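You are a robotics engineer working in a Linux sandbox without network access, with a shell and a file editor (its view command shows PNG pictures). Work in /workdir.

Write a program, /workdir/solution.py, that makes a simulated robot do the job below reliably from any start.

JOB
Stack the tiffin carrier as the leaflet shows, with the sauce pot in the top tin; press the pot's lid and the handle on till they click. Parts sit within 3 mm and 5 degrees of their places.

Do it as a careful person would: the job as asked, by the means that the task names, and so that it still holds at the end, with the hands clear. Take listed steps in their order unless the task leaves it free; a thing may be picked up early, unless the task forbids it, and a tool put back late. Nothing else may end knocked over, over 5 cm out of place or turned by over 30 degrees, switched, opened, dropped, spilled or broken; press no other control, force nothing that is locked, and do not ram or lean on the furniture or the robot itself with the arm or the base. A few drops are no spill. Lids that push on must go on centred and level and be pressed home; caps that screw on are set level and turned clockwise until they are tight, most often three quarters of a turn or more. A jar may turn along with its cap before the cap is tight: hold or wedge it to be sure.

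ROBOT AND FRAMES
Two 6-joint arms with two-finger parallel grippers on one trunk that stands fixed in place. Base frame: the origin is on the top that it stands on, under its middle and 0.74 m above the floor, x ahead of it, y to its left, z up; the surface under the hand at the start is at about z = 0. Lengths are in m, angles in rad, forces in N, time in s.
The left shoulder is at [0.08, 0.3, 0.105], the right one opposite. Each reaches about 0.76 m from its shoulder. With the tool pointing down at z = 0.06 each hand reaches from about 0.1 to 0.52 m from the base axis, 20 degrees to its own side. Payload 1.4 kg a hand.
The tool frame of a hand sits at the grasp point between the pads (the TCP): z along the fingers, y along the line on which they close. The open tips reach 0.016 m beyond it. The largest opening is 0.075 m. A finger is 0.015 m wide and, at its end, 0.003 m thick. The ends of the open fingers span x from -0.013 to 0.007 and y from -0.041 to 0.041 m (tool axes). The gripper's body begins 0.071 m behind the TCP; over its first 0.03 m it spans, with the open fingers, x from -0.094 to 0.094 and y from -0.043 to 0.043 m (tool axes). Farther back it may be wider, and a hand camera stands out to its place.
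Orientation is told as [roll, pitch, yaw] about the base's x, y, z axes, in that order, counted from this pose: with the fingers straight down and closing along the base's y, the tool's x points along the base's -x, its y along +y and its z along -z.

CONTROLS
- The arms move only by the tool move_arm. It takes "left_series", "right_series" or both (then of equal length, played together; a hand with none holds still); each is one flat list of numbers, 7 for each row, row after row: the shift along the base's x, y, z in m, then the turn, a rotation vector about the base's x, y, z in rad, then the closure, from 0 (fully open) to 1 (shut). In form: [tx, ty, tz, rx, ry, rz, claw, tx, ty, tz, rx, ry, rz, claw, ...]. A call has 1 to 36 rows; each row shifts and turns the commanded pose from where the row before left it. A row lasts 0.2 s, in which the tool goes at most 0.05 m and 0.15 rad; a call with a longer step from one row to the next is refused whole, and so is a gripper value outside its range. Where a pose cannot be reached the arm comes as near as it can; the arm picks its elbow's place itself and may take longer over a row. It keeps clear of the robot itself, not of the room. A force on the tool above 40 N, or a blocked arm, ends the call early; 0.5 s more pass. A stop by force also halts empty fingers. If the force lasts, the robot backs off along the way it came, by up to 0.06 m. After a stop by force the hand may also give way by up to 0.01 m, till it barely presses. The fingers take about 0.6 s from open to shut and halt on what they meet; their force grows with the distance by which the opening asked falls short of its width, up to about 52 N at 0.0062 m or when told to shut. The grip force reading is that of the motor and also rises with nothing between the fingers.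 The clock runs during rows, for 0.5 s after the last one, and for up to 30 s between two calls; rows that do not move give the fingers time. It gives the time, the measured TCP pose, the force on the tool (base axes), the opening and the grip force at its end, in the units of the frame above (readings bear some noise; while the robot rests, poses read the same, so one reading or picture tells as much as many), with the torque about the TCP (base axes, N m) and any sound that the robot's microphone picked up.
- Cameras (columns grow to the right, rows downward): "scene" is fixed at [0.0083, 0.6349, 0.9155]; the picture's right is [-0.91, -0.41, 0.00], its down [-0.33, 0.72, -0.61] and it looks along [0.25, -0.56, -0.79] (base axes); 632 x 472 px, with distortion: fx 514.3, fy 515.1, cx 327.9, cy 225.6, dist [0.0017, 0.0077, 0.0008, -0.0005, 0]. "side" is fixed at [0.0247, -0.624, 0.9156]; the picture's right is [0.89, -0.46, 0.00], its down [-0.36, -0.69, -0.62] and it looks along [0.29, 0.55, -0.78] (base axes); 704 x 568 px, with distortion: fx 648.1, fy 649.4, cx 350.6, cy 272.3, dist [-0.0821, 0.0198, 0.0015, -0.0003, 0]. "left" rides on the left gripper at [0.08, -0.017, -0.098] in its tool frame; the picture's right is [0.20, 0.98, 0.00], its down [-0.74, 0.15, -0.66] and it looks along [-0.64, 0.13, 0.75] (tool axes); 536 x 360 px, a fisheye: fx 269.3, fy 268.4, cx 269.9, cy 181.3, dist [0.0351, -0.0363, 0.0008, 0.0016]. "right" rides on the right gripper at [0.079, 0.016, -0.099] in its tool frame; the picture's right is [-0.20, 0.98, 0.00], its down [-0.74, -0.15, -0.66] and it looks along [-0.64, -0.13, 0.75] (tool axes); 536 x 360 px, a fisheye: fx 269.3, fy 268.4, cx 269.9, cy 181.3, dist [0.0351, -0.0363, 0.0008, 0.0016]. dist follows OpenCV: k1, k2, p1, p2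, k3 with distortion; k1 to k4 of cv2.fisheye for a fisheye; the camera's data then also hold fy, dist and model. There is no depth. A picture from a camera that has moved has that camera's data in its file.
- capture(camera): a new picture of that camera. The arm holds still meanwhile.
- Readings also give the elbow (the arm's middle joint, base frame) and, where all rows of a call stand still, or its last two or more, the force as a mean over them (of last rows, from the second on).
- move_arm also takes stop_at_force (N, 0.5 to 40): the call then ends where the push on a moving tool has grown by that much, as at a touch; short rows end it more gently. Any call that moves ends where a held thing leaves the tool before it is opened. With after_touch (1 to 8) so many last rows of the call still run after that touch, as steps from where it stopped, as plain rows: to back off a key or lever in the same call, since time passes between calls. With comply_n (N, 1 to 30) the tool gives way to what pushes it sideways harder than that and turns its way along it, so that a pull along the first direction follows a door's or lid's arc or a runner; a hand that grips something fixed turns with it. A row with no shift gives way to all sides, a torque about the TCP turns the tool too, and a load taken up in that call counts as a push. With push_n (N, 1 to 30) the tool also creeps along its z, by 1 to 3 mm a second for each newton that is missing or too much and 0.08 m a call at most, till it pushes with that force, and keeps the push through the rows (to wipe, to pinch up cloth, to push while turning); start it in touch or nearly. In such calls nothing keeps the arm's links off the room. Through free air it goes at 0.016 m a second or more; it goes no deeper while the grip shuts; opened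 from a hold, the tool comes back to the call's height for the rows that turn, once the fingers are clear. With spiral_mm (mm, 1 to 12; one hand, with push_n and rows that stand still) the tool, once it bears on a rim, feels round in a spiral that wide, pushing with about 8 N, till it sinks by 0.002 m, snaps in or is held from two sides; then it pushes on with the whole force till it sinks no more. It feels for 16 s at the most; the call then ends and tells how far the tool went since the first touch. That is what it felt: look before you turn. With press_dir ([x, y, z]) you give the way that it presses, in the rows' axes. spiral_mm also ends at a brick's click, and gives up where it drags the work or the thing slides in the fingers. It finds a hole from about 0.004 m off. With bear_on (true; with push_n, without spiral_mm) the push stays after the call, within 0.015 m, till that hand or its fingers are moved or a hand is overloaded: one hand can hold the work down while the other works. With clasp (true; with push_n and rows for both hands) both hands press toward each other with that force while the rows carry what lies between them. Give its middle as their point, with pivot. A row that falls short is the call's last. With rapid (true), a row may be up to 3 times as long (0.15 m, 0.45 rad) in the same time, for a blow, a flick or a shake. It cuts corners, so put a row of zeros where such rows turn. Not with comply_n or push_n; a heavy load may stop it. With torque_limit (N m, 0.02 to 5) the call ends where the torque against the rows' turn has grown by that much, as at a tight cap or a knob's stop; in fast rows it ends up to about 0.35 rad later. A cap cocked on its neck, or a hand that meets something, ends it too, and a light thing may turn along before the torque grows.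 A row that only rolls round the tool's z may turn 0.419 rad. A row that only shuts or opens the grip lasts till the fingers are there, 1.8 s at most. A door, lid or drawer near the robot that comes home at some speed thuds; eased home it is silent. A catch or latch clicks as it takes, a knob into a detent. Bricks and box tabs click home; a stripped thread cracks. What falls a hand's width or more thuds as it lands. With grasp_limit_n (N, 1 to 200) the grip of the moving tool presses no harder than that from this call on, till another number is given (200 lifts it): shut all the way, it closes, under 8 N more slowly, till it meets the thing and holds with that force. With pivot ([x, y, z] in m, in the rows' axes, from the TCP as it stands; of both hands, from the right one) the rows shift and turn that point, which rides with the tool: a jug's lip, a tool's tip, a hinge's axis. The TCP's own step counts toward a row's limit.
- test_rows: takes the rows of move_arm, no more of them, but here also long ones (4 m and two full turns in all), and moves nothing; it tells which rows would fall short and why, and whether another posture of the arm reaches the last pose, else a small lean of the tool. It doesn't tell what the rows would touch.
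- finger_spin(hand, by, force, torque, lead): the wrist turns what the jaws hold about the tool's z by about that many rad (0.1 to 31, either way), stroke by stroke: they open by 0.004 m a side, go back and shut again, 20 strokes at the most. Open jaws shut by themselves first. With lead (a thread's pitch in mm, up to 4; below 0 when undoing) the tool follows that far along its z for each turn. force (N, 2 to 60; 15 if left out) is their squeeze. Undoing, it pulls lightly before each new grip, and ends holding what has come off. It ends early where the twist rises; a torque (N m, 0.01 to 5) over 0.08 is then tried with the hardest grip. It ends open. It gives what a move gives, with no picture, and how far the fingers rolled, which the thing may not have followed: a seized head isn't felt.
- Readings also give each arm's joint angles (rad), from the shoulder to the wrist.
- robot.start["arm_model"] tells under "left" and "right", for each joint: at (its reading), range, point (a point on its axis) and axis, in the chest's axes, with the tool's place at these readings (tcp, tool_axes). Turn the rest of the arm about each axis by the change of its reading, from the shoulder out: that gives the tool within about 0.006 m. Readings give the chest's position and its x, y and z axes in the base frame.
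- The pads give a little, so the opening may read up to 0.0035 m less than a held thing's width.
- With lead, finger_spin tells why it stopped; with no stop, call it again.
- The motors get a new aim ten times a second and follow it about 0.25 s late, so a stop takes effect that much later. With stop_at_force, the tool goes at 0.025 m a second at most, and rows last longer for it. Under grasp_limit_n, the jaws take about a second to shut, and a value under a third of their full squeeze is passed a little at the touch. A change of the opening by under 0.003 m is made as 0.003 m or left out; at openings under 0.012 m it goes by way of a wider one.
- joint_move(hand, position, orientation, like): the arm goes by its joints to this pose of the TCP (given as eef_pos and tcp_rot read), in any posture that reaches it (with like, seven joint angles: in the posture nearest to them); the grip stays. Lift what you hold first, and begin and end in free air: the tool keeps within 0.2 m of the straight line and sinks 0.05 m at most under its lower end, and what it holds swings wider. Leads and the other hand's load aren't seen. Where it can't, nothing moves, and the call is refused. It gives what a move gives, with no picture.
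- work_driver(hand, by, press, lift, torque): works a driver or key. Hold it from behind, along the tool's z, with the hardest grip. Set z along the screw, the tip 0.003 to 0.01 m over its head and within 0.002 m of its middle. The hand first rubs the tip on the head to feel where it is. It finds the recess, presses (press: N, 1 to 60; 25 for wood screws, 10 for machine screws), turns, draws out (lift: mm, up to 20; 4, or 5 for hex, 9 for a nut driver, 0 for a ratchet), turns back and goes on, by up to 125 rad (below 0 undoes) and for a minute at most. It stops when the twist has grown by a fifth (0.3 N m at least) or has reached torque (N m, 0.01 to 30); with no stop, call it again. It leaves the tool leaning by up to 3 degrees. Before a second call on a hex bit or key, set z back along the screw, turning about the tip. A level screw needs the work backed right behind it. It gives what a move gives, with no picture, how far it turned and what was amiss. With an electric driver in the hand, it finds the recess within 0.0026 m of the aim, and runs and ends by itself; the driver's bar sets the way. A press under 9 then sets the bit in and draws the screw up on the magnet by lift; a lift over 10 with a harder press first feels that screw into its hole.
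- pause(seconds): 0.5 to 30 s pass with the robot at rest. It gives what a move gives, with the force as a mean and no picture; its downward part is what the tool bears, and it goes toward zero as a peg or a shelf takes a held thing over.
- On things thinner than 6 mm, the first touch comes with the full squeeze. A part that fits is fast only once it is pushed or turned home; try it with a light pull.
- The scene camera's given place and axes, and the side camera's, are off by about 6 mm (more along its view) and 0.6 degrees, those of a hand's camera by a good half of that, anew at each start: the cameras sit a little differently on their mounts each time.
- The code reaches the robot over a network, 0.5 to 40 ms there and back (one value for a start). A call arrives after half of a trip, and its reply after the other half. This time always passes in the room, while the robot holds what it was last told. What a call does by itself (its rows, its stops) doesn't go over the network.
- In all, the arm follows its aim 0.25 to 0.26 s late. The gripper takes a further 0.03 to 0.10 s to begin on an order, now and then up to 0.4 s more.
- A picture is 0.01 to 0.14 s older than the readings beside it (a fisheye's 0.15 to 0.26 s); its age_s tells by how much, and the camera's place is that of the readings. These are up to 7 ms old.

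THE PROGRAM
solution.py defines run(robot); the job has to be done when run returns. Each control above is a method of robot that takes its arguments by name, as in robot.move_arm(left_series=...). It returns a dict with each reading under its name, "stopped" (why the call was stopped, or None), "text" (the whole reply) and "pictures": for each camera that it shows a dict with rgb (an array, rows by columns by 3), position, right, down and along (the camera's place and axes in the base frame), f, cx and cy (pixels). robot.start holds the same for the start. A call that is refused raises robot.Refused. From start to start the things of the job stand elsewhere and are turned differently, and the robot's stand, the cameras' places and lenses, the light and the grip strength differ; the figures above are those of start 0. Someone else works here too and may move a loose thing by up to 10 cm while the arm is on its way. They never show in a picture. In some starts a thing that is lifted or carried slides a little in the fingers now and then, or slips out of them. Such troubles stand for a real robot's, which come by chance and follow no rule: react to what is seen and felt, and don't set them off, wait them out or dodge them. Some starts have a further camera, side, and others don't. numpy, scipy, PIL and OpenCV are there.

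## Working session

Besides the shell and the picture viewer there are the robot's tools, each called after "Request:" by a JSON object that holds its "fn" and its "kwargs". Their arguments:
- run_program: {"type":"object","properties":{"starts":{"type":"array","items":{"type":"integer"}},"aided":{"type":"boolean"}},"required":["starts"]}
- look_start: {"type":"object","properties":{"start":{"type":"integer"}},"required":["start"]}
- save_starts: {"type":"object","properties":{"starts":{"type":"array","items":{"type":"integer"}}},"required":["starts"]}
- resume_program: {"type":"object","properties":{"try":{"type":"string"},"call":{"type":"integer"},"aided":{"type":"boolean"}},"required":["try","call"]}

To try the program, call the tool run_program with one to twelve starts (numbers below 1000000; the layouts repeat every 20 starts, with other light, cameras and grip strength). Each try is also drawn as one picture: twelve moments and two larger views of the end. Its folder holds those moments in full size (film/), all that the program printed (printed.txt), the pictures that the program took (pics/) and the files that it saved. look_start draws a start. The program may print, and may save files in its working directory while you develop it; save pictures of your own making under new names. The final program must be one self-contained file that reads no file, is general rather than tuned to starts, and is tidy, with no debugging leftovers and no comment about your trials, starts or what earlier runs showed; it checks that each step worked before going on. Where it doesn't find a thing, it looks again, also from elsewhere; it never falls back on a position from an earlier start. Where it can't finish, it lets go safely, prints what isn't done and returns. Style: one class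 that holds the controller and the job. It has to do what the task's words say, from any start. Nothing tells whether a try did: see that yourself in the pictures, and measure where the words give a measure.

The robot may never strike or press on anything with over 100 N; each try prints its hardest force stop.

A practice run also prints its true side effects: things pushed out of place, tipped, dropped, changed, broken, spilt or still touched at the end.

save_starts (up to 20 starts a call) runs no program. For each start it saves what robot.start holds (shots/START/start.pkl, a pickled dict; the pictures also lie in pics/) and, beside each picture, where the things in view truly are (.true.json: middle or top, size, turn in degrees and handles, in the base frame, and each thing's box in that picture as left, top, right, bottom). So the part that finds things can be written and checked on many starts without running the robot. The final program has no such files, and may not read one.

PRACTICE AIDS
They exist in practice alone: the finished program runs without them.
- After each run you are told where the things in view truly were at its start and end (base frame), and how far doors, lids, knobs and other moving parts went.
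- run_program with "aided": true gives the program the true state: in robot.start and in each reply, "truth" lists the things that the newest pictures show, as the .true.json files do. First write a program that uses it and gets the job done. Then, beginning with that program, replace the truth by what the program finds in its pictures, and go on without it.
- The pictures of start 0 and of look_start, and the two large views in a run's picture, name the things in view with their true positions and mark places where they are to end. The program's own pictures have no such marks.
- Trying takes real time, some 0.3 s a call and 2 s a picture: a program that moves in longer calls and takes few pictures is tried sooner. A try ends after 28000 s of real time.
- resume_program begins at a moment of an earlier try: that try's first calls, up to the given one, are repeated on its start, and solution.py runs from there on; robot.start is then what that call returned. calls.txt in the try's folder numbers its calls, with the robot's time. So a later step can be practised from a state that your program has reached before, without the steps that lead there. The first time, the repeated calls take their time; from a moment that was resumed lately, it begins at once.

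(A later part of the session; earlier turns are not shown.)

```bash
cd /workdir && ls && wc -l src/*.py dbg.py x1.py && cat src/a_geo.py
```

```text
base.py
build.sh
cal.py
cam.py
crop.py
dbg.py
e1.py
e2.py
e3.py
em.py
ev.pkl
ev.py
evs.py
job.py
kin.py
leaf.py
mont.py
off.py
otest.py
pics
prof.py
ptest.py
rp.py
runs
shots
solution.py
src
start0
t.py
tab.py
v
x1.py
  427 src/a_geo.py
  411 src/b_see.py
  143 src/c_find.py
  209 src/d_plan.py
   81 src/e_move.py
  101 src/f_look.py
   56 dbg.py
   50 x1.py
 1478 total
"""Stacks the tiffin carrier: four tins, sauce pot, pot lid, cover and handle.

Outlines of the parts are fitted to the camera pictures. One Kalman filter holds the poses of
the parts together with the errors of the arms and cameras, so every look also calibrates.
Poses are 4 x 4 matrices; a part's own frame lies in the middle of its underside.
"""
import contextlib
import functools
import itertools

import cv2
import numpy as np
from scipy.sparse.csgraph import dijkstra
from scipy.spatial import ConvexHull
from scipy.spatial.transform import Rotation

MM = 0.001
DEG = np.pi / 180
UP = np.array([0.0, 0.0, 1.0])


# ---------------------------------------------------------------- poses (all take batches)

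def pose(step):
    """The pose for a shift and a rotation vector."""
    step = np.asarray(step, float)
    out = shift(step[..., :3])
    turns = Rotation.from_rotvec(step[..., 3:].reshape(-1, 3)).as_matrix()
    out[..., :3, :3] = turns.reshape(step.shape[:-1] + (3, 3))
    return out


def step_of(T):
    """The shift and the rotation vector of a pose."""
    turn = Rotation.from_matrix(T[..., :3, :3].reshape(-1, 3, 3)).as_rotvec()
    return np.concatenate([T[..., :3, 3], turn.reshape(T.shape[:-2] + (3,))], -1)


def shift(by):
    by = np.asarray(by, float)
    out = np.zeros(by.shape[:-1] + (4, 4)) + np.eye(4)
    out[..., :3, 3] = by
    return out


def spin(axis, angle):
    i, j = {'x': (1, 2), 'y': (2, 0), 'z': (0, 1)}[axis]
    out = np.zeros(np.shape(angle) + (4, 4)) + np.eye(4)
    out[..., i, i] = out[..., j, j] = np.cos(angle)
    out[..., j, i] = np.sin(angle)
    out[..., i, j] = -out[..., j, i]
    return out


def inv(T):
    return np.linalg.inv(T)


def turned(T, vectors):
    return vectors @ np.swapaxes(T[..., :3, :3], -1, -2)


def placed(T, points):
    return turned(T, points) + T[..., None, :3, 3]


def unit(v):
    return v / (np.linalg.norm(v, axis=-1, keepdims=True) + 1e-12)


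def gap_between(A, B):
    """The shift and the turn, in base axes, that take pose A to pose B."""
    return np.concatenate([B[..., :3, 3] - A[..., :3, 3], step_of(B @ inv(A))[..., 3:]], -1)


def moved(T, step):
    """Pose T shifted and turned about its own origin, in base axes."""
    step = np.asarray(step, float)
    out = pose(step) @ T
    out[..., :3, 3] = T[..., :3, 3] + step[..., :3]
    return out


def tilt_of(T):
    return np.arccos(np.clip(T[..., 2, 2], -1, 1))


def yaw_of(T):
    return np.arctan2(T[..., 1, 0], T[..., 0, 0])


def spread(across, upward, tilt, yaw):
    """A covariance from standard deviations in mm and degrees."""
    return np.diag(np.square([across * MM, across * MM, upward * MM,
                              tilt * DEG, tilt * DEG, yaw * DEG]))


# ---------------------------------------------------------------- arms and cameras

SIDE = {'left': 1, 'right': -1}
OTHER = {'left': 'right', 'right': 'left'}
UPPER_ARM, FOREARM, FOREARM_BEND, WRIST = 0.264, 0.2522, 0.2402, 0.074
TCP_FROM_WRIST = np.array([0.044, 0.0, 0.1663])
JOINT_LOW = np.array([-2.58, -1.536, 0.035, -1.536, -1.536, -2.059])
JOINT_HIGH = np.array([2.58, 2.059, 3.054, 1.536, 1.536, 2.059])
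FINGERS_DOWN = spin('y', np.pi)
OPEN = 0.075


def arm_root(hand):
    return np.array([0.06, 0.3 * SIDE[hand], 0.105])


def arm_links(hand, q):
    """Poses of upper arm, forearm, wrist and tool for joint angles q."""
    upper = shift(arm_root(hand)) @ spin('z', q[..., 0]) @ shift([0.02, 0, 0]) @ spin('y', q[..., 1])
    fore = upper @ shift(UP * UPPER_ARM) @ spin('y', q[..., 2] - FOREARM_BEND)
    wrist = fore @ shift(UP * FOREARM) @ spin('y', q[..., 3] + FOREARM_BEND) @ shift(UP * WRIST)
    return upper, fore, wrist, wrist @ spin('x', q[..., 4]) @ spin('z', q[..., 5]) @ shift(TCP_FROM_WRIST)


def tool_at(hand, q):
    return arm_links(hand, q)[3]


def joints_for(hand, T):
    """Joint angles for a tool pose; out of reach they lie beyond the elbow's range."""
    w = T[..., :3, 3] - T[..., :3, :3] @ TCP_FROM_WRIST - arm_root(hand)
    swing = np.arctan2(w[..., 1], w[..., 0])
    M = spin('z', -swing) @ T
    pitch = (np.arctan2(M[..., 0, 2], M[..., 2, 2]) + 0.5) % (2 * np.pi) - 0.5
    r = np.hypot(w[..., 0], w[..., 1]) - 0.02 - WRIST * np.sin(pitch)
    z = w[..., 2] - WRIST * np.cos(pitch)
    c = (r * r + z * z - UPPER_ARM ** 2 - FOREARM ** 2) / (2 * UPPER_ARM * FOREARM)
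    bend = np.arccos(np.clip(c, -1, 1))
    shoulder = np.arctan2(r, z) - np.arctan2(FOREARM * np.sin(bend), UPPER_ARM + FOREARM * np.cos(bend))
    elbow = np.where(c < 0.98, bend + FOREARM_BEND, -1.0)
    return np.stack([swing, shoulder, elbow, pitch - shoulder - elbow,
                     -np.arcsin(np.clip(M[..., 1, 2], -1, 1)),
                     np.arctan2(M[..., 1, 0], M[..., 1, 1])], -1)


def joint_room(q):
    """How far the nearest joint is from its stop; the wrist's yaw keeps off its singular ends."""
    room = np.minimum(q - JOINT_LOW, JOINT_HIGH - q)
    return (room - [0, 0, 0, 0, 0.2, 0]).min(-1)


def travel_of(change):
    """Roughly how far a change of the joint angles moves the arm."""
    return np.linalg.norm(change * [0.45, 0.45, 0.35, 0.25, 0.18, 0.12], axis=-1)


def pixels(lens, points):
    """Where points, given in a camera's axes, fall in its picture."""
    x, y, z = np.moveaxis(points, -1, 0)
    k = lens['dist']
    if lens['model'] == 'fisheye':
        r = np.hypot(x, y) + 1e-12
        angle = np.minimum(np.arctan2(r, z), 1.3)
        a2 = angle * angle
        scale = angle * (1 + a2 * (k[0] + a2 * (k[1] + a2 * (k[2] + a2 * k[3])))) / r
        u, v = x * scale, y * scale
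    else:
        z = np.maximum(z, np.hypot(x, y) / 1.3 + 1e-9)
        x, y = x / z, y / z
        r2 = x * x + y * y
        scale = 1 + r2 * (k[0] + r2 * (k[1] + r2 * k[4]))
        u = x * scale + 2 * k[2] * x * y + k[3] * (r2 + 2 * x * x)
        v = y * scale + k[2] * (r2 + 2 * y * y) + 2 * k[3] * x * y
    return np.stack([lens['f'] * u + lens['cx'], lens['fy'] * v + lens['cy']], -1)


def in_picture(lens, uv, border=4):
    rows, columns = lens['rgb'].shape[:2]
    inside = ((uv >= border) & (uv < np.array([columns, rows]) - 1 - border)).all(-1)
    if lens['model'] == 'fisheye':
        inside &= np.hypot(uv[..., 0] - lens['cx'], uv[..., 1] - lens['cy']) < lens['f'] - border
    return inside


def camera_pose(lens):
    T = shift(lens['position'])
    T[:3, :3] = Rotation.from_matrix(np.array([lens['right'], lens['down'], lens['along']]).T).as_matrix()
    return T


# ---------------------------------------------------------------- shapes (sizes in mm)

def circle(count):
    a = np.linspace(0, 2 * np.pi, count, endpoint=False)
    return np.stack([np.cos(a), np.sin(a), 0 * a], 1)


def solid(corners):
    """A convex body as the planes that bound it."""
    planes = ConvexHull(np.array(corners, float) * MM).equations
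    return planes[np.unique(planes.round(5), axis=0, return_index=True)[1]]


def box(xs, ys, zs):
    return solid(list(itertools.product(xs, ys, zs)))


def drum(radius, low, high, x=0):
    return solid([p * radius + [x, 0, z] for p in circle(16 if radius > 12 else 8) for z in (low, high)])


def depth_outside(planes, points):
    return (points @ planes[:, :3].T + planes[:, 3]).max(-1)


def hides(planes, eye, points, grow):
    """Whether a convex body, grown by so much, lies between the eye and each point."""
    start = planes[:, :3] @ eye + planes[:, 3] - grow
    slope = (points - eye) @ planes[:, :3].T + 1e-12
    crossing = -start / slope
    enter = np.where(slope < 0, crossing, 0).max(-1).clip(0)
    return enter < np.where(slope > 0, crossing, 1).min(-1).clip(None, 1)


def edge(points, tangents, outward, cue, tube=0.0, faces=None, show='always'):
    """Samples of an edge. With tube, the two flanks of a round bar along it are meant; with
    faces, it shows only as a 'contour', or only as a 'crease', between those two normals."""
    return dict(points=points * MM, tangents=tangents, outward=outward, cue=cue,
                tube=np.reshape(tube, (-1, 1)) * MM, faces=faces, show=show,
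                pitch=np.linalg.norm(points[1] - points[0]) * MM)


def hoop(radius, z, cue='any', x=0, show='always', face=1, tube=0.0):
    out = circle(int(np.clip(1.6 * radius + 8, 12, 80)))
    return edge(out * radius + [x, 0, z], np.cross(UP, out), out, cue, tube, (out, UP * face), show)


def bar(start, end, radius, cue='any', end_radius=None):
    start, end = np.array(start, float), np.array(end, float)
    count = int(np.clip(np.linalg.norm(end - start) / 3.5, 3, 44))
    t = (np.arange(count)[:, None] + 0.5) / count
    along = np.tile(unit(end - start), (count, 1))
    tube = radius + t * ((end_radius or radius) - radius)
    return edge(start + t * (end - start), along, np.cross(along, unit(np.ones(3))), cue, tube)


def can(radius, low, high, cue, x=0, crease='any'):
    """The outline of an upright cylinder."""
    return [hoop(radius, low, cue, x, 'contour', -1), hoop(radius, high, cue, x, 'contour'),
            bar([x, 0, low], [x, 0, high], radius, cue)] + (
                [hoop(radius, high, crease, x, 'crease')] if crease else [])


def outline(edges, eye):
    """Points, tangents, outward directions, cues and spacings of edges, as seen from the eye."""
    found = []
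    for e in edges:
        points, sight = e['points'], unit(eye - e['points'])
        flanks = [(points, e['outward'], e['cue'])]
        keep = np.ones(len(points), bool)
        if e['tube'].any():
            side = unit(np.cross(e['tangents'], sight))
            flanks = [(points + sign * side * e['tube'], sign * side, e['cue']) for sign in (1, -1)]
            keep = np.abs((e['tangents'] * sight).sum(1)) < 0.97
        elif e['show'] != 'always':
            first, second = [(normal * sight).sum(1) > 0 for normal in e['faces']]
            keep = first != second if e['show'] == 'contour' else first & second
            flanks = [(points, e['faces'][0] + e['faces'][1], e['cue'])]
        for at, outward, cue in flanks:
            count = keep.sum()
            found.append((at[keep], e['tangents'][keep], outward[keep],
                          np.full(count, cue, object), np.full(count, e['pitch'])))
    return [np.concatenate(column) for column in zip(*found)]


def reach_of(seen, cov):
    """By how many pixels edge samples may be off, when their part's pose is as unsure as cov."""
    return np.sqrt(((seen['slope'] @ cov) * seen['slope']).sum(1).mean())


def studs(*rings):
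    """Points round circles (radius, z, x), which stand for a carried part's skin."""
    return np.vstack([circle(max(6, int(r / 1.7))) * r + [x, 0, z] for r, z, x in rings]) * MM


def top_patch(radius, z):
    return (circle(6) * radius + [0, 0, z]) * MM


def wall_patch(radius, *heights):
    return np.vstack([circle(24)[[-3, -2, -1, 0, 1, 2, 3]] * radius + [0, 0, z] for z in heights]) * MM


ROD_X, ROD_TOP, BOARD = 68, 209 * MM, 8 * MM
ENDS = (-ROD_X, ROD_X)
TINS = ('green', 'yellow', 'blue', 'pink')
# Hue in degrees, its tolerance, and the least and most chroma of each paint.
PAINTS = {'green': (159, 22, 0.22, 2), 'yellow': (81, 11, 0.5, 2), 'blue': (243, 20, 0.3, 2),
          'pink': (16, 15, 0.16, 0.5), 'red': (39, 11, 0.45, 2), 'wood': (59, 10, 0.22, 0.7),
          'cream': (76, 16, 0.1, 0.3), 'white': (0, 180, 0, 0.22)}


def tin_shape(colour):
    eyelets = [e for x in ENDS for e in can(9.5, 28, 36, 'any', x) + [hoop(3.8, 36, 'any', x)]]
    body = [hoop(53.6, 43.3, 'dark on ' + colour, tube=1.8), bar([0, 0, 6], [0, 0, 41], 55, colour),
            hoop(54.8, 3.8, colour, 0, 'contour', -1)]
    return dict(edges=body + eyelets, body=body, marks=eyelets, turn=np.pi,
                solids=[drum(55, 2, 44)] + [drum(9.5, 28, 36, x) for x in ENDS],
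                skin=studs((53, 0, 0), (55, 22, 0), (55, 45, 0), *[(9.5, 30, x) for x in ENDS]),
                patches={colour: wall_patch(55, 12, 22)})


def handle_shape():
    edges = [bar([-30, 0, 48], [30, 0, 48], 8.9, 'wood')]
    edges += [bar([-55, y, 3], [55, y, 3], 0) for y in (-13, 13)]
    for s in (-1, 1):
        wire = [[44 * s, 0, 48], [55 * s, 0, 48], [63 * s, 0, 43], [68 * s, 0, 33], [68 * s, 0, 17]]
        edges += [bar(a, b, 2.7) for a, b in zip(wire, wire[1:])] + can(9.5, 0, 16, 'any', ROD_X * s)
        edges += [bar([30 * s, 0, 48], [43 * s, 0, 48], 8.9, 'wood', 5.8)]
    wood = solid([[x, 9 * c, 48 + 9 * s] for x in (-40, 40) for c, s, _ in circle(8)])
    return dict(edges=edges, turn=np.pi,
                solids=[wood, box((-57, 57), (-13, 13), (0, 3))] + [drum(9.5, 0, 16, x) for x in ENDS],
                bulk=[box((-77, 77), (-11, 11), (0, 55))],
                skin=studs(*[(11, z, x) for x in range(-68, 69, 17) for z in (0, 50)]),
                patches={'wood': np.array([[x, 0, 48] for x in (-25, -12, 0, 12, 25)]) * MM})


def frame_shape():
    disc = [hoop(56, 3.4)]
    rods = [bar([x, 0, 8], [x, 0, 203], 2.9) for x in ENDS]
    tips = [bar([x, 0, 203], [x, 0, 209], 2.9, 'any', 1.2) for x in ENDS]
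    tabs = [bar([58 * s, y, 3.4], [77 * s, y, 3.4], 0) for s in (-1, 1) for y in (-10, 10)]
    return dict(edges=disc + rods + tips + tabs, body=disc, marks=rods + tips, turn=np.pi,
                solids=[drum(3, 0, 209, x) for x in ENDS] + [drum(56, 0, 3)])


def leaflet_shape():
    corners = [[0, -210, 0], [0, 210, 0], [150, 210, 260], [150, -210, 260]]
    edges = [bar(corners[i], corners[i - 1], 0) for i in range(4)]
    return dict(edges=edges, turn=2 * np.pi, solids=[solid(corners + [[193, y, 0] for y in (-210, 210)])])


SHAPES = {colour: tin_shape(colour) for colour in TINS}
SHAPES.update(
    handle=handle_shape(), frame=frame_shape(), leaflet=leaflet_shape(),
    pot=dict(edges=[hoop(18, 27), hoop(20.8, 26.7), hoop(22.6, 16.3), hoop(18, 23, 'red'),
                    bar([0, 0, 4], [0, 0, 16], 22.5), hoop(22, 2.5, 'any', 0, 'contour', -1)],
             solids=[drum(22.5, 1, 16), drum(20.5, 16, 27)], hollow=(18, 27, 23),
             skin=studs((22, 0, 0), (22, 27, 0)), patches={'red': top_patch(6, 23), 'white': wall_patch(22.5, 7, 13)}),
    lid=dict(edges=can(24.4, 0, 14.2, 'red', crease=None), solids=[drum(24.4, 0, 15)],
             skin=studs((24.5, 0, 0), (24.5, 16, 0)), patches={'red': top_patch(17, 15)}),
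    cover=dict(edges=[hoop(55, 6.6, 'cream', 0, 'contour'), hoop(55, 5, 'cream', 0, 'contour', -1),
                      bar([0, 0, 11], [0, 0, 25], 11.5, 'dark'), hoop(11.5, 26, 'dark', 0, 'contour')],
               solids=[drum(55, 3, 7), drum(11.5, 7, 28)],
               skin=studs((55, 0, 0), (11, 28, 0)), patches={'cream': top_patch(36, 7), 'dark': top_patch(6, 28)}))
# The share of its outline that has to lie on edges for a part to count as found.
PROOF = dict(dict.fromkeys(TINS, 0.68), cover=0.88, lid=0.83, pot=0.7, handle=0.62, frame=0.72, leaflet=0.8)
SHAPES['pink']['hollow'] = (51, 44, 5)


@functools.lru_cache
def hand_solids(gap):
    """Fingers, rail and motor of a gripper with this opening, in its tool frame."""
    blade = [(7, 0, 16), (-9, 0, 16), (7, 3, 16), (-9, 3, 16), (12, 0, -68), (12, 32, -68), (12, 32, -54),
             (-55, 0, -45), (-55, 0, -68), (-55, 32, -68)]
    heel = [(-50, 0, -42), (-50, 0, -76), (-50, 32, -76), (-94, 0, -57), (-94, 0, -76), (-94, 32, -76)]
    fingers = [solid([(x, s * (y + gap / MM / 2), z) for x, y, z in piece])
               for s in (-1, 1) for piece in (blade, heel)]
    return fingers + [box((-94, 12), (-49, 49), (-98, -65)), drum(31, -215, -95, -44)]


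def hand_balls(hand, gap):
    """Balls (x, y, z, radius) that cover a gripper and its camera, in its tool frame."""
    finger = [(2, 1, 12, 4), (-6, 1, 12, 4), (2, 2, 2, 6), (-9, 2, 2, 6), (3, 3, -10, 7), (-14, 3, -10, 7),
              (3, 6, -24, 9), (-22, 6, -24, 9), (0, 10, -40, 12), (-20, 10, -40, 12), (-40, 8, -40, 11),
              (0, 18, -60, 16), (-28, 18, -60, 16), (-56, 16, -62, 16), (-82, 14, -68, 15)]
    balls = [(x, s * (y + gap / MM / 2), z, r) for s in (-1, 1) for x, y, z, r in finger]
    balls += [(x, y, -82, 20) for x in (-78, -53, -28, -4) for y in (-32, 0, 32)]
    balls += [(-44, 0, z, 33) for z in (-115, -145, -175, -200)] + [(-82, 0, -108, 20)]
    balls += [(x, -0.18 * x * SIDE[hand], -127, 14) for x in (0, 20, 40, 60)]
    return np.array(balls + [(88, -18 * SIDE[hand], -118, 25)]) * MM


# Balls that cover upper arm, forearm and wrist, each in its link's frame.
LINK_BALLS = [np.array([(0, 0, z, 50) for z in (0, 66, 132, 198, 264)]) * MM,
              np.array([(-45, 0, 30, 48), (-40, 0, 90, 40), (-25, 0, 145, 38), (-12, 0, 200, 38),
                        (0, 0, 252, 45)]) * MM,
              np.array([(-72, 0, 0, 46), (-35, 0, -45, 40)]) * MM]

FINGER_BALLS, HAND_BALLS = 30, len(hand_balls('left', 0))
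BLADE_BALLS = [i for i in range(FINGER_BALLS) if i % 15 < 8]
# The camera pole, the wall, and the ends of the top, where other things may stand.
FIXTURES = [drum(60, 0, 150), drum(35, 0, 900), box((740, 900), (-900, 900), (0, 900))]
TALL_THINGS = box((300, 800), (-360, 460), (0, 280))


# ---------------------------------------------------------------- grasps and places

def grasp_family(spots, pad, leans):
    """Tool poses that put the pads' point at depth pad on each spot and close along its y."""
    return np.array([spot @ spin('y', sign * lean * DEG) @ FINGERS_DOWN @ spin('z', flip) @ shift([MM, 0, -pad * MM])
                     for spot in spots for lean in leans for sign in (1, -1) for flip in (0, np.pi)])


def upright_grasps(height, pad):
    return grasp_family([shift(UP * height * MM)], pad, range(10, 51, 5))


def like_turns(name):
    """The turns about its own z that leave a part as it is."""
    return spin('z', np.arange(0, 2 * np.pi - 1e-6, SHAPES[name].get('turn', 10 * DEG)))


RIM_SPOTS = [spin('z', a * DEG) @ shift([53.6 * MM, 0, 39 * MM]) @ spin('z', np.pi / 2) for a in range(30, 151, 5)]
WOOD_SPOTS = [shift(UP * 48 * MM) @ spin('x', roll * DEG) for roll in range(-110, 111, 10)]
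# For each part, in the leaflet's order: what it sits on and how high, how far above that it is
# lined up, its grasps, the opening for taking it and the squeeze for holding it.
STEPS = {colour: dict(on='frame', height=3.5 + 42 * i, hover=184 - 42 * i, opening=20, squeeze=200,
                      grasps=grasp_family(RIM_SPOTS, 11, range(24, 46, 3))) for i, colour in enumerate(TINS)}
STEPS.update(
    pot=dict(on='pink', height=4.5, hover=50, opening=58, squeeze=20, grasps=upright_grasps(21, 11)),
    lid=dict(on='pot', height=15, hover=35, opening=62, squeeze=20, grasps=upright_grasps(11, 12)),
    cover=dict(on='pink', height=42, hover=13, opening=42, squeeze=40, grasps=upright_grasps(20, 11)),
    handle=dict(on='frame', height=199, hover=18, opening=34, squeeze=200,
                grasps=grasp_family(WOOD_SPOTS, 12, range(5, 56, 10))))
PARK = np.array([0.0, -0.75, 2.0, 1.25, 0.0, 0.0])


class Trouble(Exception):
    """A step did not work out."""
```

```bash
cd /workdir && cat src/b_see.py
```

```text
class TiffinJob:
    """The controller of both arms and the job that it does."""

    def __init__(self, robot):
        self.robot = robot
        self.reading = robot.start
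        self.lenses = dict(robot.start['pictures'])
        self.random = np.random.default_rng(0)
        self.posture = {hand: joints_for(hand, self.read_tool(hand)) for hand in SIDE}
        self.mount = {hand: inv(self.read_tool(hand)) @ camera_pose(self.lenses[hand]) for hand in SIDE}
        self.opening = dict.fromkeys(SIDE, OPEN)
        self.at_rest = True
        self.holder = {}
        self.hints = {name: [] for name in SHAPES}
        self.misses = dict.fromkeys(SHAPES, 0)
        self.done = []
        self.balance = {}
        self.value, self.index, self.cov = {}, {}, np.zeros((0, 0))
        for camera in self.lenses:
            if camera in SIDE:
                self.believe((camera, 'root'), np.zeros(6), spread(10, 7, 0.8, 0.3))
                self.believe((camera, 'joints'), np.zeros(6), np.diag(np.square([.7, 1, 1.5, 3, 2, 3])) * DEG ** 2)
                self.believe((camera, 'mount'), np.zeros(6), spread(3.5, 3.5, 0.4, 0.4))
                self.believe((camera, 'play'), np.zeros(6), self.play(camera))
            else:
                self.believe((camera, 'mount'), np.zeros(6), spread(6, 10, 0.7, 0.7))
        for camera, picture in self.lenses.items():
            self.balance[camera] = self.grey_of(picture)

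    # ------------------------------------------------------------ what is believed

    def believe(self, key, value, cov):
        """Sets six numbers of the filter afresh: a part's pose, or errors of an arm or camera."""
        if key not in self.index:
            self.index[key] = len(self.cov) + np.arange(6)
            self.cov = np.pad(self.cov, (0, 6))
        at = self.index[key]
        self.value[key] = value
        self.cov[at, :] = self.cov[:, at] = 0
        self.doubt(key, cov)

    def doubt(self, key, cov):
        self.cov[np.ix_(self.index[key], self.index[key])] += cov

    def play(self, hand):
        return spread(1.3, 1.3, 0.4, 0.4) if hand in self.holder.values() else spread(0.6, 0.6, 0.15, 0.15)

    def age_play(self, hand, travel):
        """The play that was measured in an arm's joints holds only near where it was measured."""
        key, kept = (hand, 'play'), 0.95 * np.exp(-travel / 0.15)
        self.value[key] = self.value[key] * kept
        self.cov[self.index[key], :] *= kept
        self.cov[:, self.index[key]] *= kept
        self.doubt(key, (1 - kept ** 2) * self.play(hand))

    def read_tool(self, hand):
        T = shift(self.reading[hand + '_eef_pos'])
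        T[:3, :3] = Rotation.from_euler('xyz', self.reading[hand + '_tcp_rot']).as_matrix()
        return T @ FINGERS_DOWN

    def gap(self, hand):
        return self.reading[hand + '_finger_gap']

    def root_error(self, hand):
        return shift(arm_root(hand)) @ pose(self.value[hand, 'root']) @ shift(-arm_root(hand))

    def tool(self, hand, q=None):
        """Where the tool truly is at joint readings q (the present ones if left out)."""
        q = self.posture[hand] if q is None else q
        arm = tool_at(hand, q + self.value[hand, 'joints'])
        return self.root_error(hand) @ arm @ pose(self.value[hand, 'play'])

    def joints_to(self, hand, T):
        """The joint readings at which the tool truly is at T."""
        arm = inv(self.root_error(hand)) @ T @ inv(pose(self.value[hand, 'play']))
        return joints_for(hand, arm) - self.value[hand, 'joints']

    def camera_on_tool(self, hand):
        return pose(self.value[hand, 'mount']) @ self.mount[hand]

    def camera(self, camera):
        if camera in SIDE:
            return self.tool(camera) @ self.camera_on_tool(camera)
        return camera_pose(self.lenses[camera]) @ pose(self.value[camera, 'mount'])

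    def part(self, name):
        if name in self.holder:
            return self.tool(self.holder[name]) @ self.value[name]
        return self.value[name]

    def known(self):
        return [name for name in SHAPES if name in self.value]

    def nudge(self, key, by):
        self.value[key] = self.value[key] @ pose(by) if key in SHAPES else self.value[key] + by

    def linearise(self, camera, name):
        """A part's pose in a camera's axes (the base's for None), and its slope in the filter."""
        def relative():
            return inv(self.camera(camera)) @ self.part(name) if camera else self.part(name)
        T = relative()
        slope = np.zeros((6, len(self.cov)))
        for key in list(self.value):
            if key == name or (key not in SHAPES and key[0] in (camera, self.holder.get(name))):
                kept = self.value[key]
                for column, by in zip(self.index[key], np.eye(6) * 1e-5):
                    self.nudge(key, by)
                    slope[:, column] = step_of(inv(T) @ relative()) / 1e-5
                    self.value[key] = kept
        return T, slope

    def surprise(self, camera, name, seen, weight):
        """How badly a measured pose, with its weight matrix, agrees with what is believed."""
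        T, slope = self.linearise(camera, name)
        miss = weight @ step_of(inv(T) @ seen)
        return miss @ np.linalg.solve(weight @ slope @ self.cov @ slope.T @ weight.T + np.eye(len(weight)), miss)

    def fuse(self, camera, name, seen, weight):
        """Takes in a measured pose of a part with its weight matrix."""
        before, change = dict(self.value), np.zeros(len(self.cov))
        for _ in range(2):
            T, slope = self.linearise(camera, name)
            slope = weight @ slope
            scatter = slope @ self.cov @ slope.T + np.eye(len(weight))
            gain = np.linalg.solve(scatter, slope @ self.cov).T
            change = gain @ (weight @ step_of(inv(T) @ seen) + slope @ change)
            self.value = dict(before)
            for key in before:
                self.nudge(key, change[self.index[key]])
        self.cov = self.cov - gain @ scatter @ gain.T
        self.cov = (self.cov + self.cov.T) / 2

    # ------------------------------------------------------------ pictures

    def grey_of(self, picture):
        """The colour of the grey work top in a picture."""
        spots = np.array([[x, y, 0] for x in np.arange(0.15, 0.55, 0.01) for y in np.arange(-0.5, 0.5, 0.01)])
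        uv = pixels(picture, placed(inv(camera_pose(picture)), spots))
        uv = uv[in_picture(picture, uv)].astype(int)
        rgb = picture['rgb'][uv[:, 1], uv[:, 0]] + 5.0
        rgb = rgb[rgb.mean(1) > 0.7 * np.median(rgb.mean(1))]
        return np.median(rgb / rgb.mean(1, keepdims=True), 0)

    def prepare(self, camera, picture):
        """Adds brightness and colour channels and their slopes to a picture."""
        rgb = cv2.GaussianBlur((picture['rgb'] / self.balance[camera]).astype(np.float32), (0, 0), 0.6)
        opponent = np.array([[1 / 3, .707, .408], [1 / 3, -.707, .408], [1 / 3, 0, -.816]], np.float32)
        channels = rgb @ opponent
        channels /= max(np.percentile(channels[..., 0], 60), 20)
        smooth = cv2.GaussianBlur(channels, (0, 0), 0.6)
        return dict(picture, camera=camera, channels=channels, maps={},
                    chroma=cv2.GaussianBlur(np.log(rgb + 10) @ opponent[:, 1:], (0, 0), 1.0),
                    slopes=[cv2.Sobel(smooth, -1, dx, 1 - dx, ksize=1) / 2 for dx in (1, 0)])

    def snap(self, camera):
        self.settle()
        return self.prepare(camera, self.robot.capture(camera=camera)['pictures'][camera])

    @staticmethod
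    def response(change, cue):
        """How much a change of the channels, going outward, looks like an edge of this kind."""
        if cue == 'any':
            return np.sqrt(np.square(change).sum(-1))
        dark, _, paint = cue.rpartition(' on ')
        if paint == 'dark':
            return change[..., 0]
        hue = PAINTS[paint][0] * DEG
        gain = change[..., 1] * float(np.cos(hue)) + change[..., 2] * float(np.sin(hue))
        if dark:
            return change[..., 0] + np.maximum(gain, 0)
        return -gain * (2.0 if paint in ('cream', 'pink', 'wood') else 1.3)

    def edge_map(self, view, cue, blur):
        """Edge strength, up to 255, for each of 16 outward directions, blurred by so many pixels."""
        if (cue, blur) not in view['maps']:
            if blur:
                maps = [cv2.GaussianBlur(m, (0, 0), blur) for m in self.edge_map(view, cue, 0)]
            else:
                dx, dy = view['slopes']
                ways = [self.response(dx * float(c) + dy * float(s), cue) for c, s, _ in circle(16)]
                maps = [np.maximum(ways[i] - 1.5 * np.maximum(ways[i - 4], ways[i - 12]), 0) for i in range(16)]
                maps = [(255 * m / (m + 0.025)).astype(np.uint8) for m in maps]
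            view['maps'][cue, blur] = np.array(maps)
        return view['maps'][cue, blur]

    @staticmethod
    def painted(view, paint, uv):
        inside = in_picture(view, uv, 1)
        u, v = np.moveaxis(np.where(inside[..., None], uv + 0.5, 0).astype(int), -1, 0)
        if paint == 'dark':
            return inside & (view['channels'][v, u, 0] < 0.75)
        hue, width, least, most = PAINTS[paint]
        a, b = np.moveaxis(view['chroma'][v, u], -1, 0)
        off = (np.arctan2(b, a) / DEG - hue + 180) % 360 - 180
        return inside & (np.abs(off) <= width) & (np.hypot(a, b) >= least) & (np.hypot(a, b) < most)

    def hidden_by(self, name, T, eye, points, grow):
        eye, points = placed(inv(T), eye[None])[0], placed(inv(T), points)
        hidden = np.any([hides(planes, eye, points, grow) for planes in SHAPES[name]['solids']], 0)
        if 'hollow' in SHAPES[name] and eye[2] > SHAPES[name]['hollow'][1] * MM:
            radius, top, _ = np.array(SHAPES[name]['hollow']) * MM
            through = eye + (points - eye) * ((top - eye[2]) / (points[:, 2] - eye[2] - 1e-9))[:, None]
            hidden &= np.maximum(np.hypot(*through.T[:2]), np.hypot(*points.T[:2]) - 0.5 * MM) > radius
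        return hidden

    def hidden_by_arm(self, hand, eye, points, own):
        back = inv(self.tool(hand))
        near, far = placed(back, eye[None])[0], placed(back, points)
        hidden = np.any([hides(planes, near, far, 1.5 * MM) for planes in hand_solids(round(self.gap(hand), 3))], 0)
        balls = self.arm_balls(hand, self.posture[hand])
        balls = balls[-sum(map(len, LINK_BALLS)) - (0 if own else 5):]
        ray = points - eye
        t = ((balls[:, :3] - eye) @ ray.T / np.square(ray).sum(1)).clip(0, 1)
        miss = np.linalg.norm(eye + t[..., None] * ray - balls[:, None, :3], axis=2)
        return hidden | (miss < 0.85 * balls[:, 3:]).any(0)

    def in_sight(self, camera, spots, but=None):
        """Which spots a camera sees, with no arm or known part before them."""
        T = self.camera(camera)
        seen = in_picture(self.lenses[camera], pixels(self.lenses[camera], placed(inv(T), spots)))
        for name in self.known():
            if name != but:
                seen &= ~self.hidden_by(name, self.part(name), T[:3, 3], spots, 0.7 * MM)
        for hand in SIDE:
            seen &= ~self.hidden_by_arm(hand, T[:3, 3], spots, hand == camera)
        return seen

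    def visible(self, view, name, T, points):
        """Which points of a part, at pose T in the camera's axes, are in sight."""
        own = self.hidden_by(name, T, np.zeros(3), placed(T, points), -0.8 * MM)
        return ~own & self.in_sight(view['camera'], placed(self.camera(view['camera']) @ T, points), name)

    def samples(self, view, name, T, which='edges'):
        """The visible edge samples of a part: pixels, outward normals, and how the pixels move with it."""
        points, tangents, outward, cues, pitch = outline(SHAPES[name][which], inv(T)[:3, 3])
        uv = pixels(view, placed(T @ pose(np.vstack([np.zeros(6), np.eye(6) * 1e-5])), points))
        motion = np.moveaxis(uv[1:] - uv[0], 0, -1) / 1e-5
        along, out = [(motion[..., :3] @ way[..., None])[..., 0] for way in (tangents, outward)]
        normals = unit(along[:, ::-1] * [1, -1])
        normals *= np.where((normals * out).sum(1) < 0, -1, 1)[:, None]
        weights = np.minimum(np.linalg.norm(along, axis=1) * pitch / 3, 1.5)
        keep = self.visible(view, name, T, points)
        return dict(uv=uv[0][keep], motion=motion[keep], normals=normals[keep], cues=cues[keep],
                    slope=(normals[:, None] @ motion)[keep, 0], weights=weights[keep],
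                    share=weights[keep].sum() / weights.sum())

    def edge_score(self, view, seen, steps, blur):
        """The mean edge strength under the samples, for each of many small moves of their part."""
        rows, columns = view['rgb'].shape[:2]
        way = np.round(np.arctan2(*seen['normals'].T[::-1]) * 8 / np.pi).astype(int) % 16
        total, thin = np.zeros(len(steps)), 1 + len(way) // 150
        for cue in sorted(set(seen['cues'])):
            k = np.flatnonzero(seen['cues'] == cue)[::thin]
            u, v = [(steps @ seen['motion'][k, i].T + seen['uv'][k, i] + 0.5).astype(int).clip(0, size - 1)
                    for i, size in enumerate((columns, rows))]
            total += self.edge_map(view, cue, blur)[way[k], v, u] @ seen['weights'][k]
        return total * thin / 255 / (seen['weights'].sum() + 3)

    def align(self, view, name, T, cov, which='edges', tries=1):
        """Searches round pose T, as far as cov allows, and yields good matches of the outline."""
        seen, prior = self.samples(view, name, T, which), inv(cov)
        if len(seen['uv']) < 12:
            return

        def draw(seen, about, cov, count, blur):
            steps = self.random.normal(size=(count, 6)) @ np.linalg.cholesky(cov).T
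            steps[0] = 0
            odds = 0.004 * (((steps + about) @ prior) * (steps + about)).sum(1) / (1 + blur)
            return steps[np.argsort(odds - self.edge_score(view, seen, steps, blur))]

        reach = reach_of(seen, cov)
        blur = 3 if reach > 8 else 2 if reach > 2.5 else 1
        starts = draw(seen, np.zeros(6), 1.4 * cov, int(np.clip(1500 * reach, 1000, 9000)), blur)[:400]
        for _ in range(tries):
            best = T @ pose(starts[0])
            for size, sharper in ((2.5, 2), (1.6, 1), (1.0, 1), (0.5, 0))[2 * (blur == 1):]:
                local = self.samples(view, name, best, which) if size in (2.5, 1.0) else local
                if len(local['uv']) < 12:
                    break
                tight = inv(prior + 6 * local['slope'].T @ local['slope'] / len(local['uv']) / size ** 2 / 2)
                step = draw(local, step_of(inv(T) @ best), tight, 900, sharper)[:3].mean(0)
                best, local = best @ pose(step), dict(local, uv=local['uv'] + local['motion'] @ step)
            else:
                yield best
            for taken in (starts[0], step_of(inv(T) @ best)):
                starts = starts[np.square((starts - taken) @ seen['slope'].T).mean(1) > 2.5 ** 2]
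            if not len(starts):
                return

    def match(self, view, seen, reach):
        """For each sample, the offset of the best edge along its normal, its strength, and
        whether it runs the right way."""
        normals, tangents = seen['normals'][:, None], seen['normals'][:, None, ::-1] * [1, -1]
        offsets = np.arange(-reach - 1, reach + 1.01, 0.25)
        line = seen['uv'][:, None] + normals * offsets[:, None]
        lines = [cv2.remap(view['channels'], (line + k * tangents).astype(np.float32), None,
                           cv2.INTER_LINEAR, borderMode=cv2.BORDER_REPLICATE) for k in (-1.2, 0, 1.2)]
        profile, offsets = sum(lines) / 3, offsets[4:-4]
        change, askew = (profile[:, 6:] - profile[:, :-6]) / 1.5, (lines[2] - lines[0])[:, 4:-4] / 2.4
        strength = np.zeros(change.shape[:2])
        for cue in set(seen['cues']):
            strength[seen['cues'] == cue] = self.response(change[seen['cues'] == cue], cue)
        left, middle, right = strength[:, :-2], strength[:, 1:-1], strength[:, 2:]
        peaks = np.where((middle >= left) & (middle > right), middle, 0).clip(0)
        at = np.arange(len(line)), (np.sqrt(peaks) * np.exp(-0.5 * (offsets / reach) ** 2)).argmax(1)
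        bend = np.minimum(left[at] - 2 * middle[at] + right[at], -1e-6)
        true_way = np.linalg.norm(askew[at], axis=1) < 0.45 * np.linalg.norm(change[:, 1:-1][at], axis=1) + 0.004
        return offsets[at[1]] + (0.125 * (left[at] - right[at]) / bend).clip(-0.2, 0.2), peaks[at], true_way

    def support(self, view, seen):
        """The share of the samples that lie on an edge."""
        if not len(seen['uv']):
            return 0.0
        offset, strength, true_way = self.match(view, seen, 1.5)
        return ((np.abs(offset) < 1) & (strength > 0.014) & true_way) @ seen['weights'] / (seen['weights'].sum() + 2)

    def refine(self, view, name, T, cov, which='edges'):
        """Fits the outline to a fraction of a pixel. Gives the pose, its weight matrix, the share
        of the visible outline that lies on an edge and the share that is visible."""
        start, prior = T, inv(cov)
        for reach in (2.5, 2.0, 1.5):
            seen = self.samples(view, name, T, which)
            if len(seen['uv']) < 12:
                return None
            offset, strength, true_way = self.match(view, seen, reach)
            trust = seen['weights'] * (0.3 + 0.7 * true_way) * strength ** 2 / (strength ** 2 + 0.03 ** 2) / 0.6 ** 2
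            change, slope = np.zeros(6), seen['slope']
            for _ in range(5):
                weights = trust / (1 + np.square((offset - slope @ change) / (0.3 * reach))) ** 2
                information, pull = slope.T @ (slope * weights[:, None]), slope.T @ (weights * offset)
                change = np.linalg.solve(information + prior, pull - prior @ step_of(inv(start) @ T))
            last, T = T, T @ pose(change)
        floor = np.sqrt(spread(0.2, 0.2, 0.2, 0.2))
        sizes, ways = np.linalg.eigh(floor @ information @ floor)
        sizes, ways = sizes[sizes > 1e-3], ways[:, sizes > 1e-3]
        free = ways @ (ways.T @ floor @ (pull - information @ change) / sizes)
        return dict(pose=T, measured=last @ pose(change + floor @ free),
                    weight=np.sqrt(sizes / (1 + sizes))[:, None] * ways.T @ inv(floor),
                    support=self.support(view, dict(seen, uv=seen['uv'] + seen['motion'] @ change)),
                    share=seen['share'], length=seen['weights'].sum())

    def best_fit(self, view, name, T, cov, which='edges', tries=1):
        """The best of several fits near pose T, or None."""
        best = None
        for start in self.align(view, name, T, cov, which, tries):
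            fit = self.refine(view, name, start, cov, which)
            if fit and (best is None or fit['support'] > best['support']):
                best = fit
                if fit['support'] > 0.88:
                    break
        return best

    def has_colours(self, view, name, T):
        """Whether the visible patches of a part have the colours that they should."""
        eye = inv(T)[:3, 3]
        for paint, patch in SHAPES[name].get('patches', {}).items():
            if name == 'handle':
                patch = patch + unit((eye - patch) * [0, 1, 1]) * 9 * MM
            else:
                patch = placed(spin('z', np.arctan2(eye[1], eye[0])), patch)
            patch = patch[self.visible(view, name, T, patch)]
            from_above = paint in TINS + ('white',) and np.hypot(*eye[:2]) < patch[:, 0].max(initial=0) + 0.2 * eye[2]
            if len(patch) > 1 and not from_above and self.painted(view, paint, pixels(view, placed(T, patch))).mean() < 0.4:
                return False
        return True

    def convincing(self, view, name, fit, least):
        return (fit is not None and fit['length'] > 12 and fit['support'] > least
                and self.has_colours(view, name, fit['pose']))

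    def proven(self, view, name, fit):
        """Whether a fit is good enough to stand without anything known before."""
        if not self.convincing(view, name, fit, PROOF[name]) or fit['share'] < 0.6:
            return False
        if 'marks' in SHAPES[name] and self.support(view, self.samples(view, name, fit['pose'], 'marks')) < 0.4:
            return False
        return name == 'leaflet' or np.linalg.norm(fit['pose'][:3, 3]) < 0.46

    def track(self, view, name, slack):
        """Measures a part near where it is believed to be; slack is how far it may have moved.
        Gives the fit, False if the part is not there, or None if the picture cannot tell."""
        camera = view['camera']
        T, slope = self.linearise(camera, name)
        seen = self.samples(view, name, T)
        if seen['share'] < 0.25 or seen['weights'].sum() < 14 or np.linalg.norm(T[:3, 3]) > 0.52:
            return None
        near = 2 * slope @ self.cov @ slope.T + spread(0.7, 0.7, 0.7, 0.7)
        unsure = name not in self.holder and reach_of(seen, near) > 7
        fits = []
        for cov in (near, near + slack):
            fit = self.best_fit(view, name, T, cov, tries=3)
            if self.proven(view, name, fit) if unsure else self.convincing(view, name, fit, PROOF[name] - 0.16):
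                fits.append(fit)
                if fit['support'] > PROOF[name] and name not in self.holder:
                    break
        if not fits:
            return False if seen['share'] > 0.45 and not unsure else None
        fit = fits[-1] if fits[-1]['support'] > fits[0]['support'] + 0.02 else fits[0]
        measure = camera, name, fit['measured'], fit['weight']
        fit['surprise'] = self.surprise(*measure)
        if fit['surprise'] > 25:
            if fit['support'] < PROOF[name] - 0.08 or unsure:
                return None
            self.doubt((camera, 'play'), self.play(camera))
            self.doubt(name, slack)
            if self.surprise(*measure) > 20:
                self.doubt(name, 10 * slack)
        self.fuse(*measure)
        return fit
```

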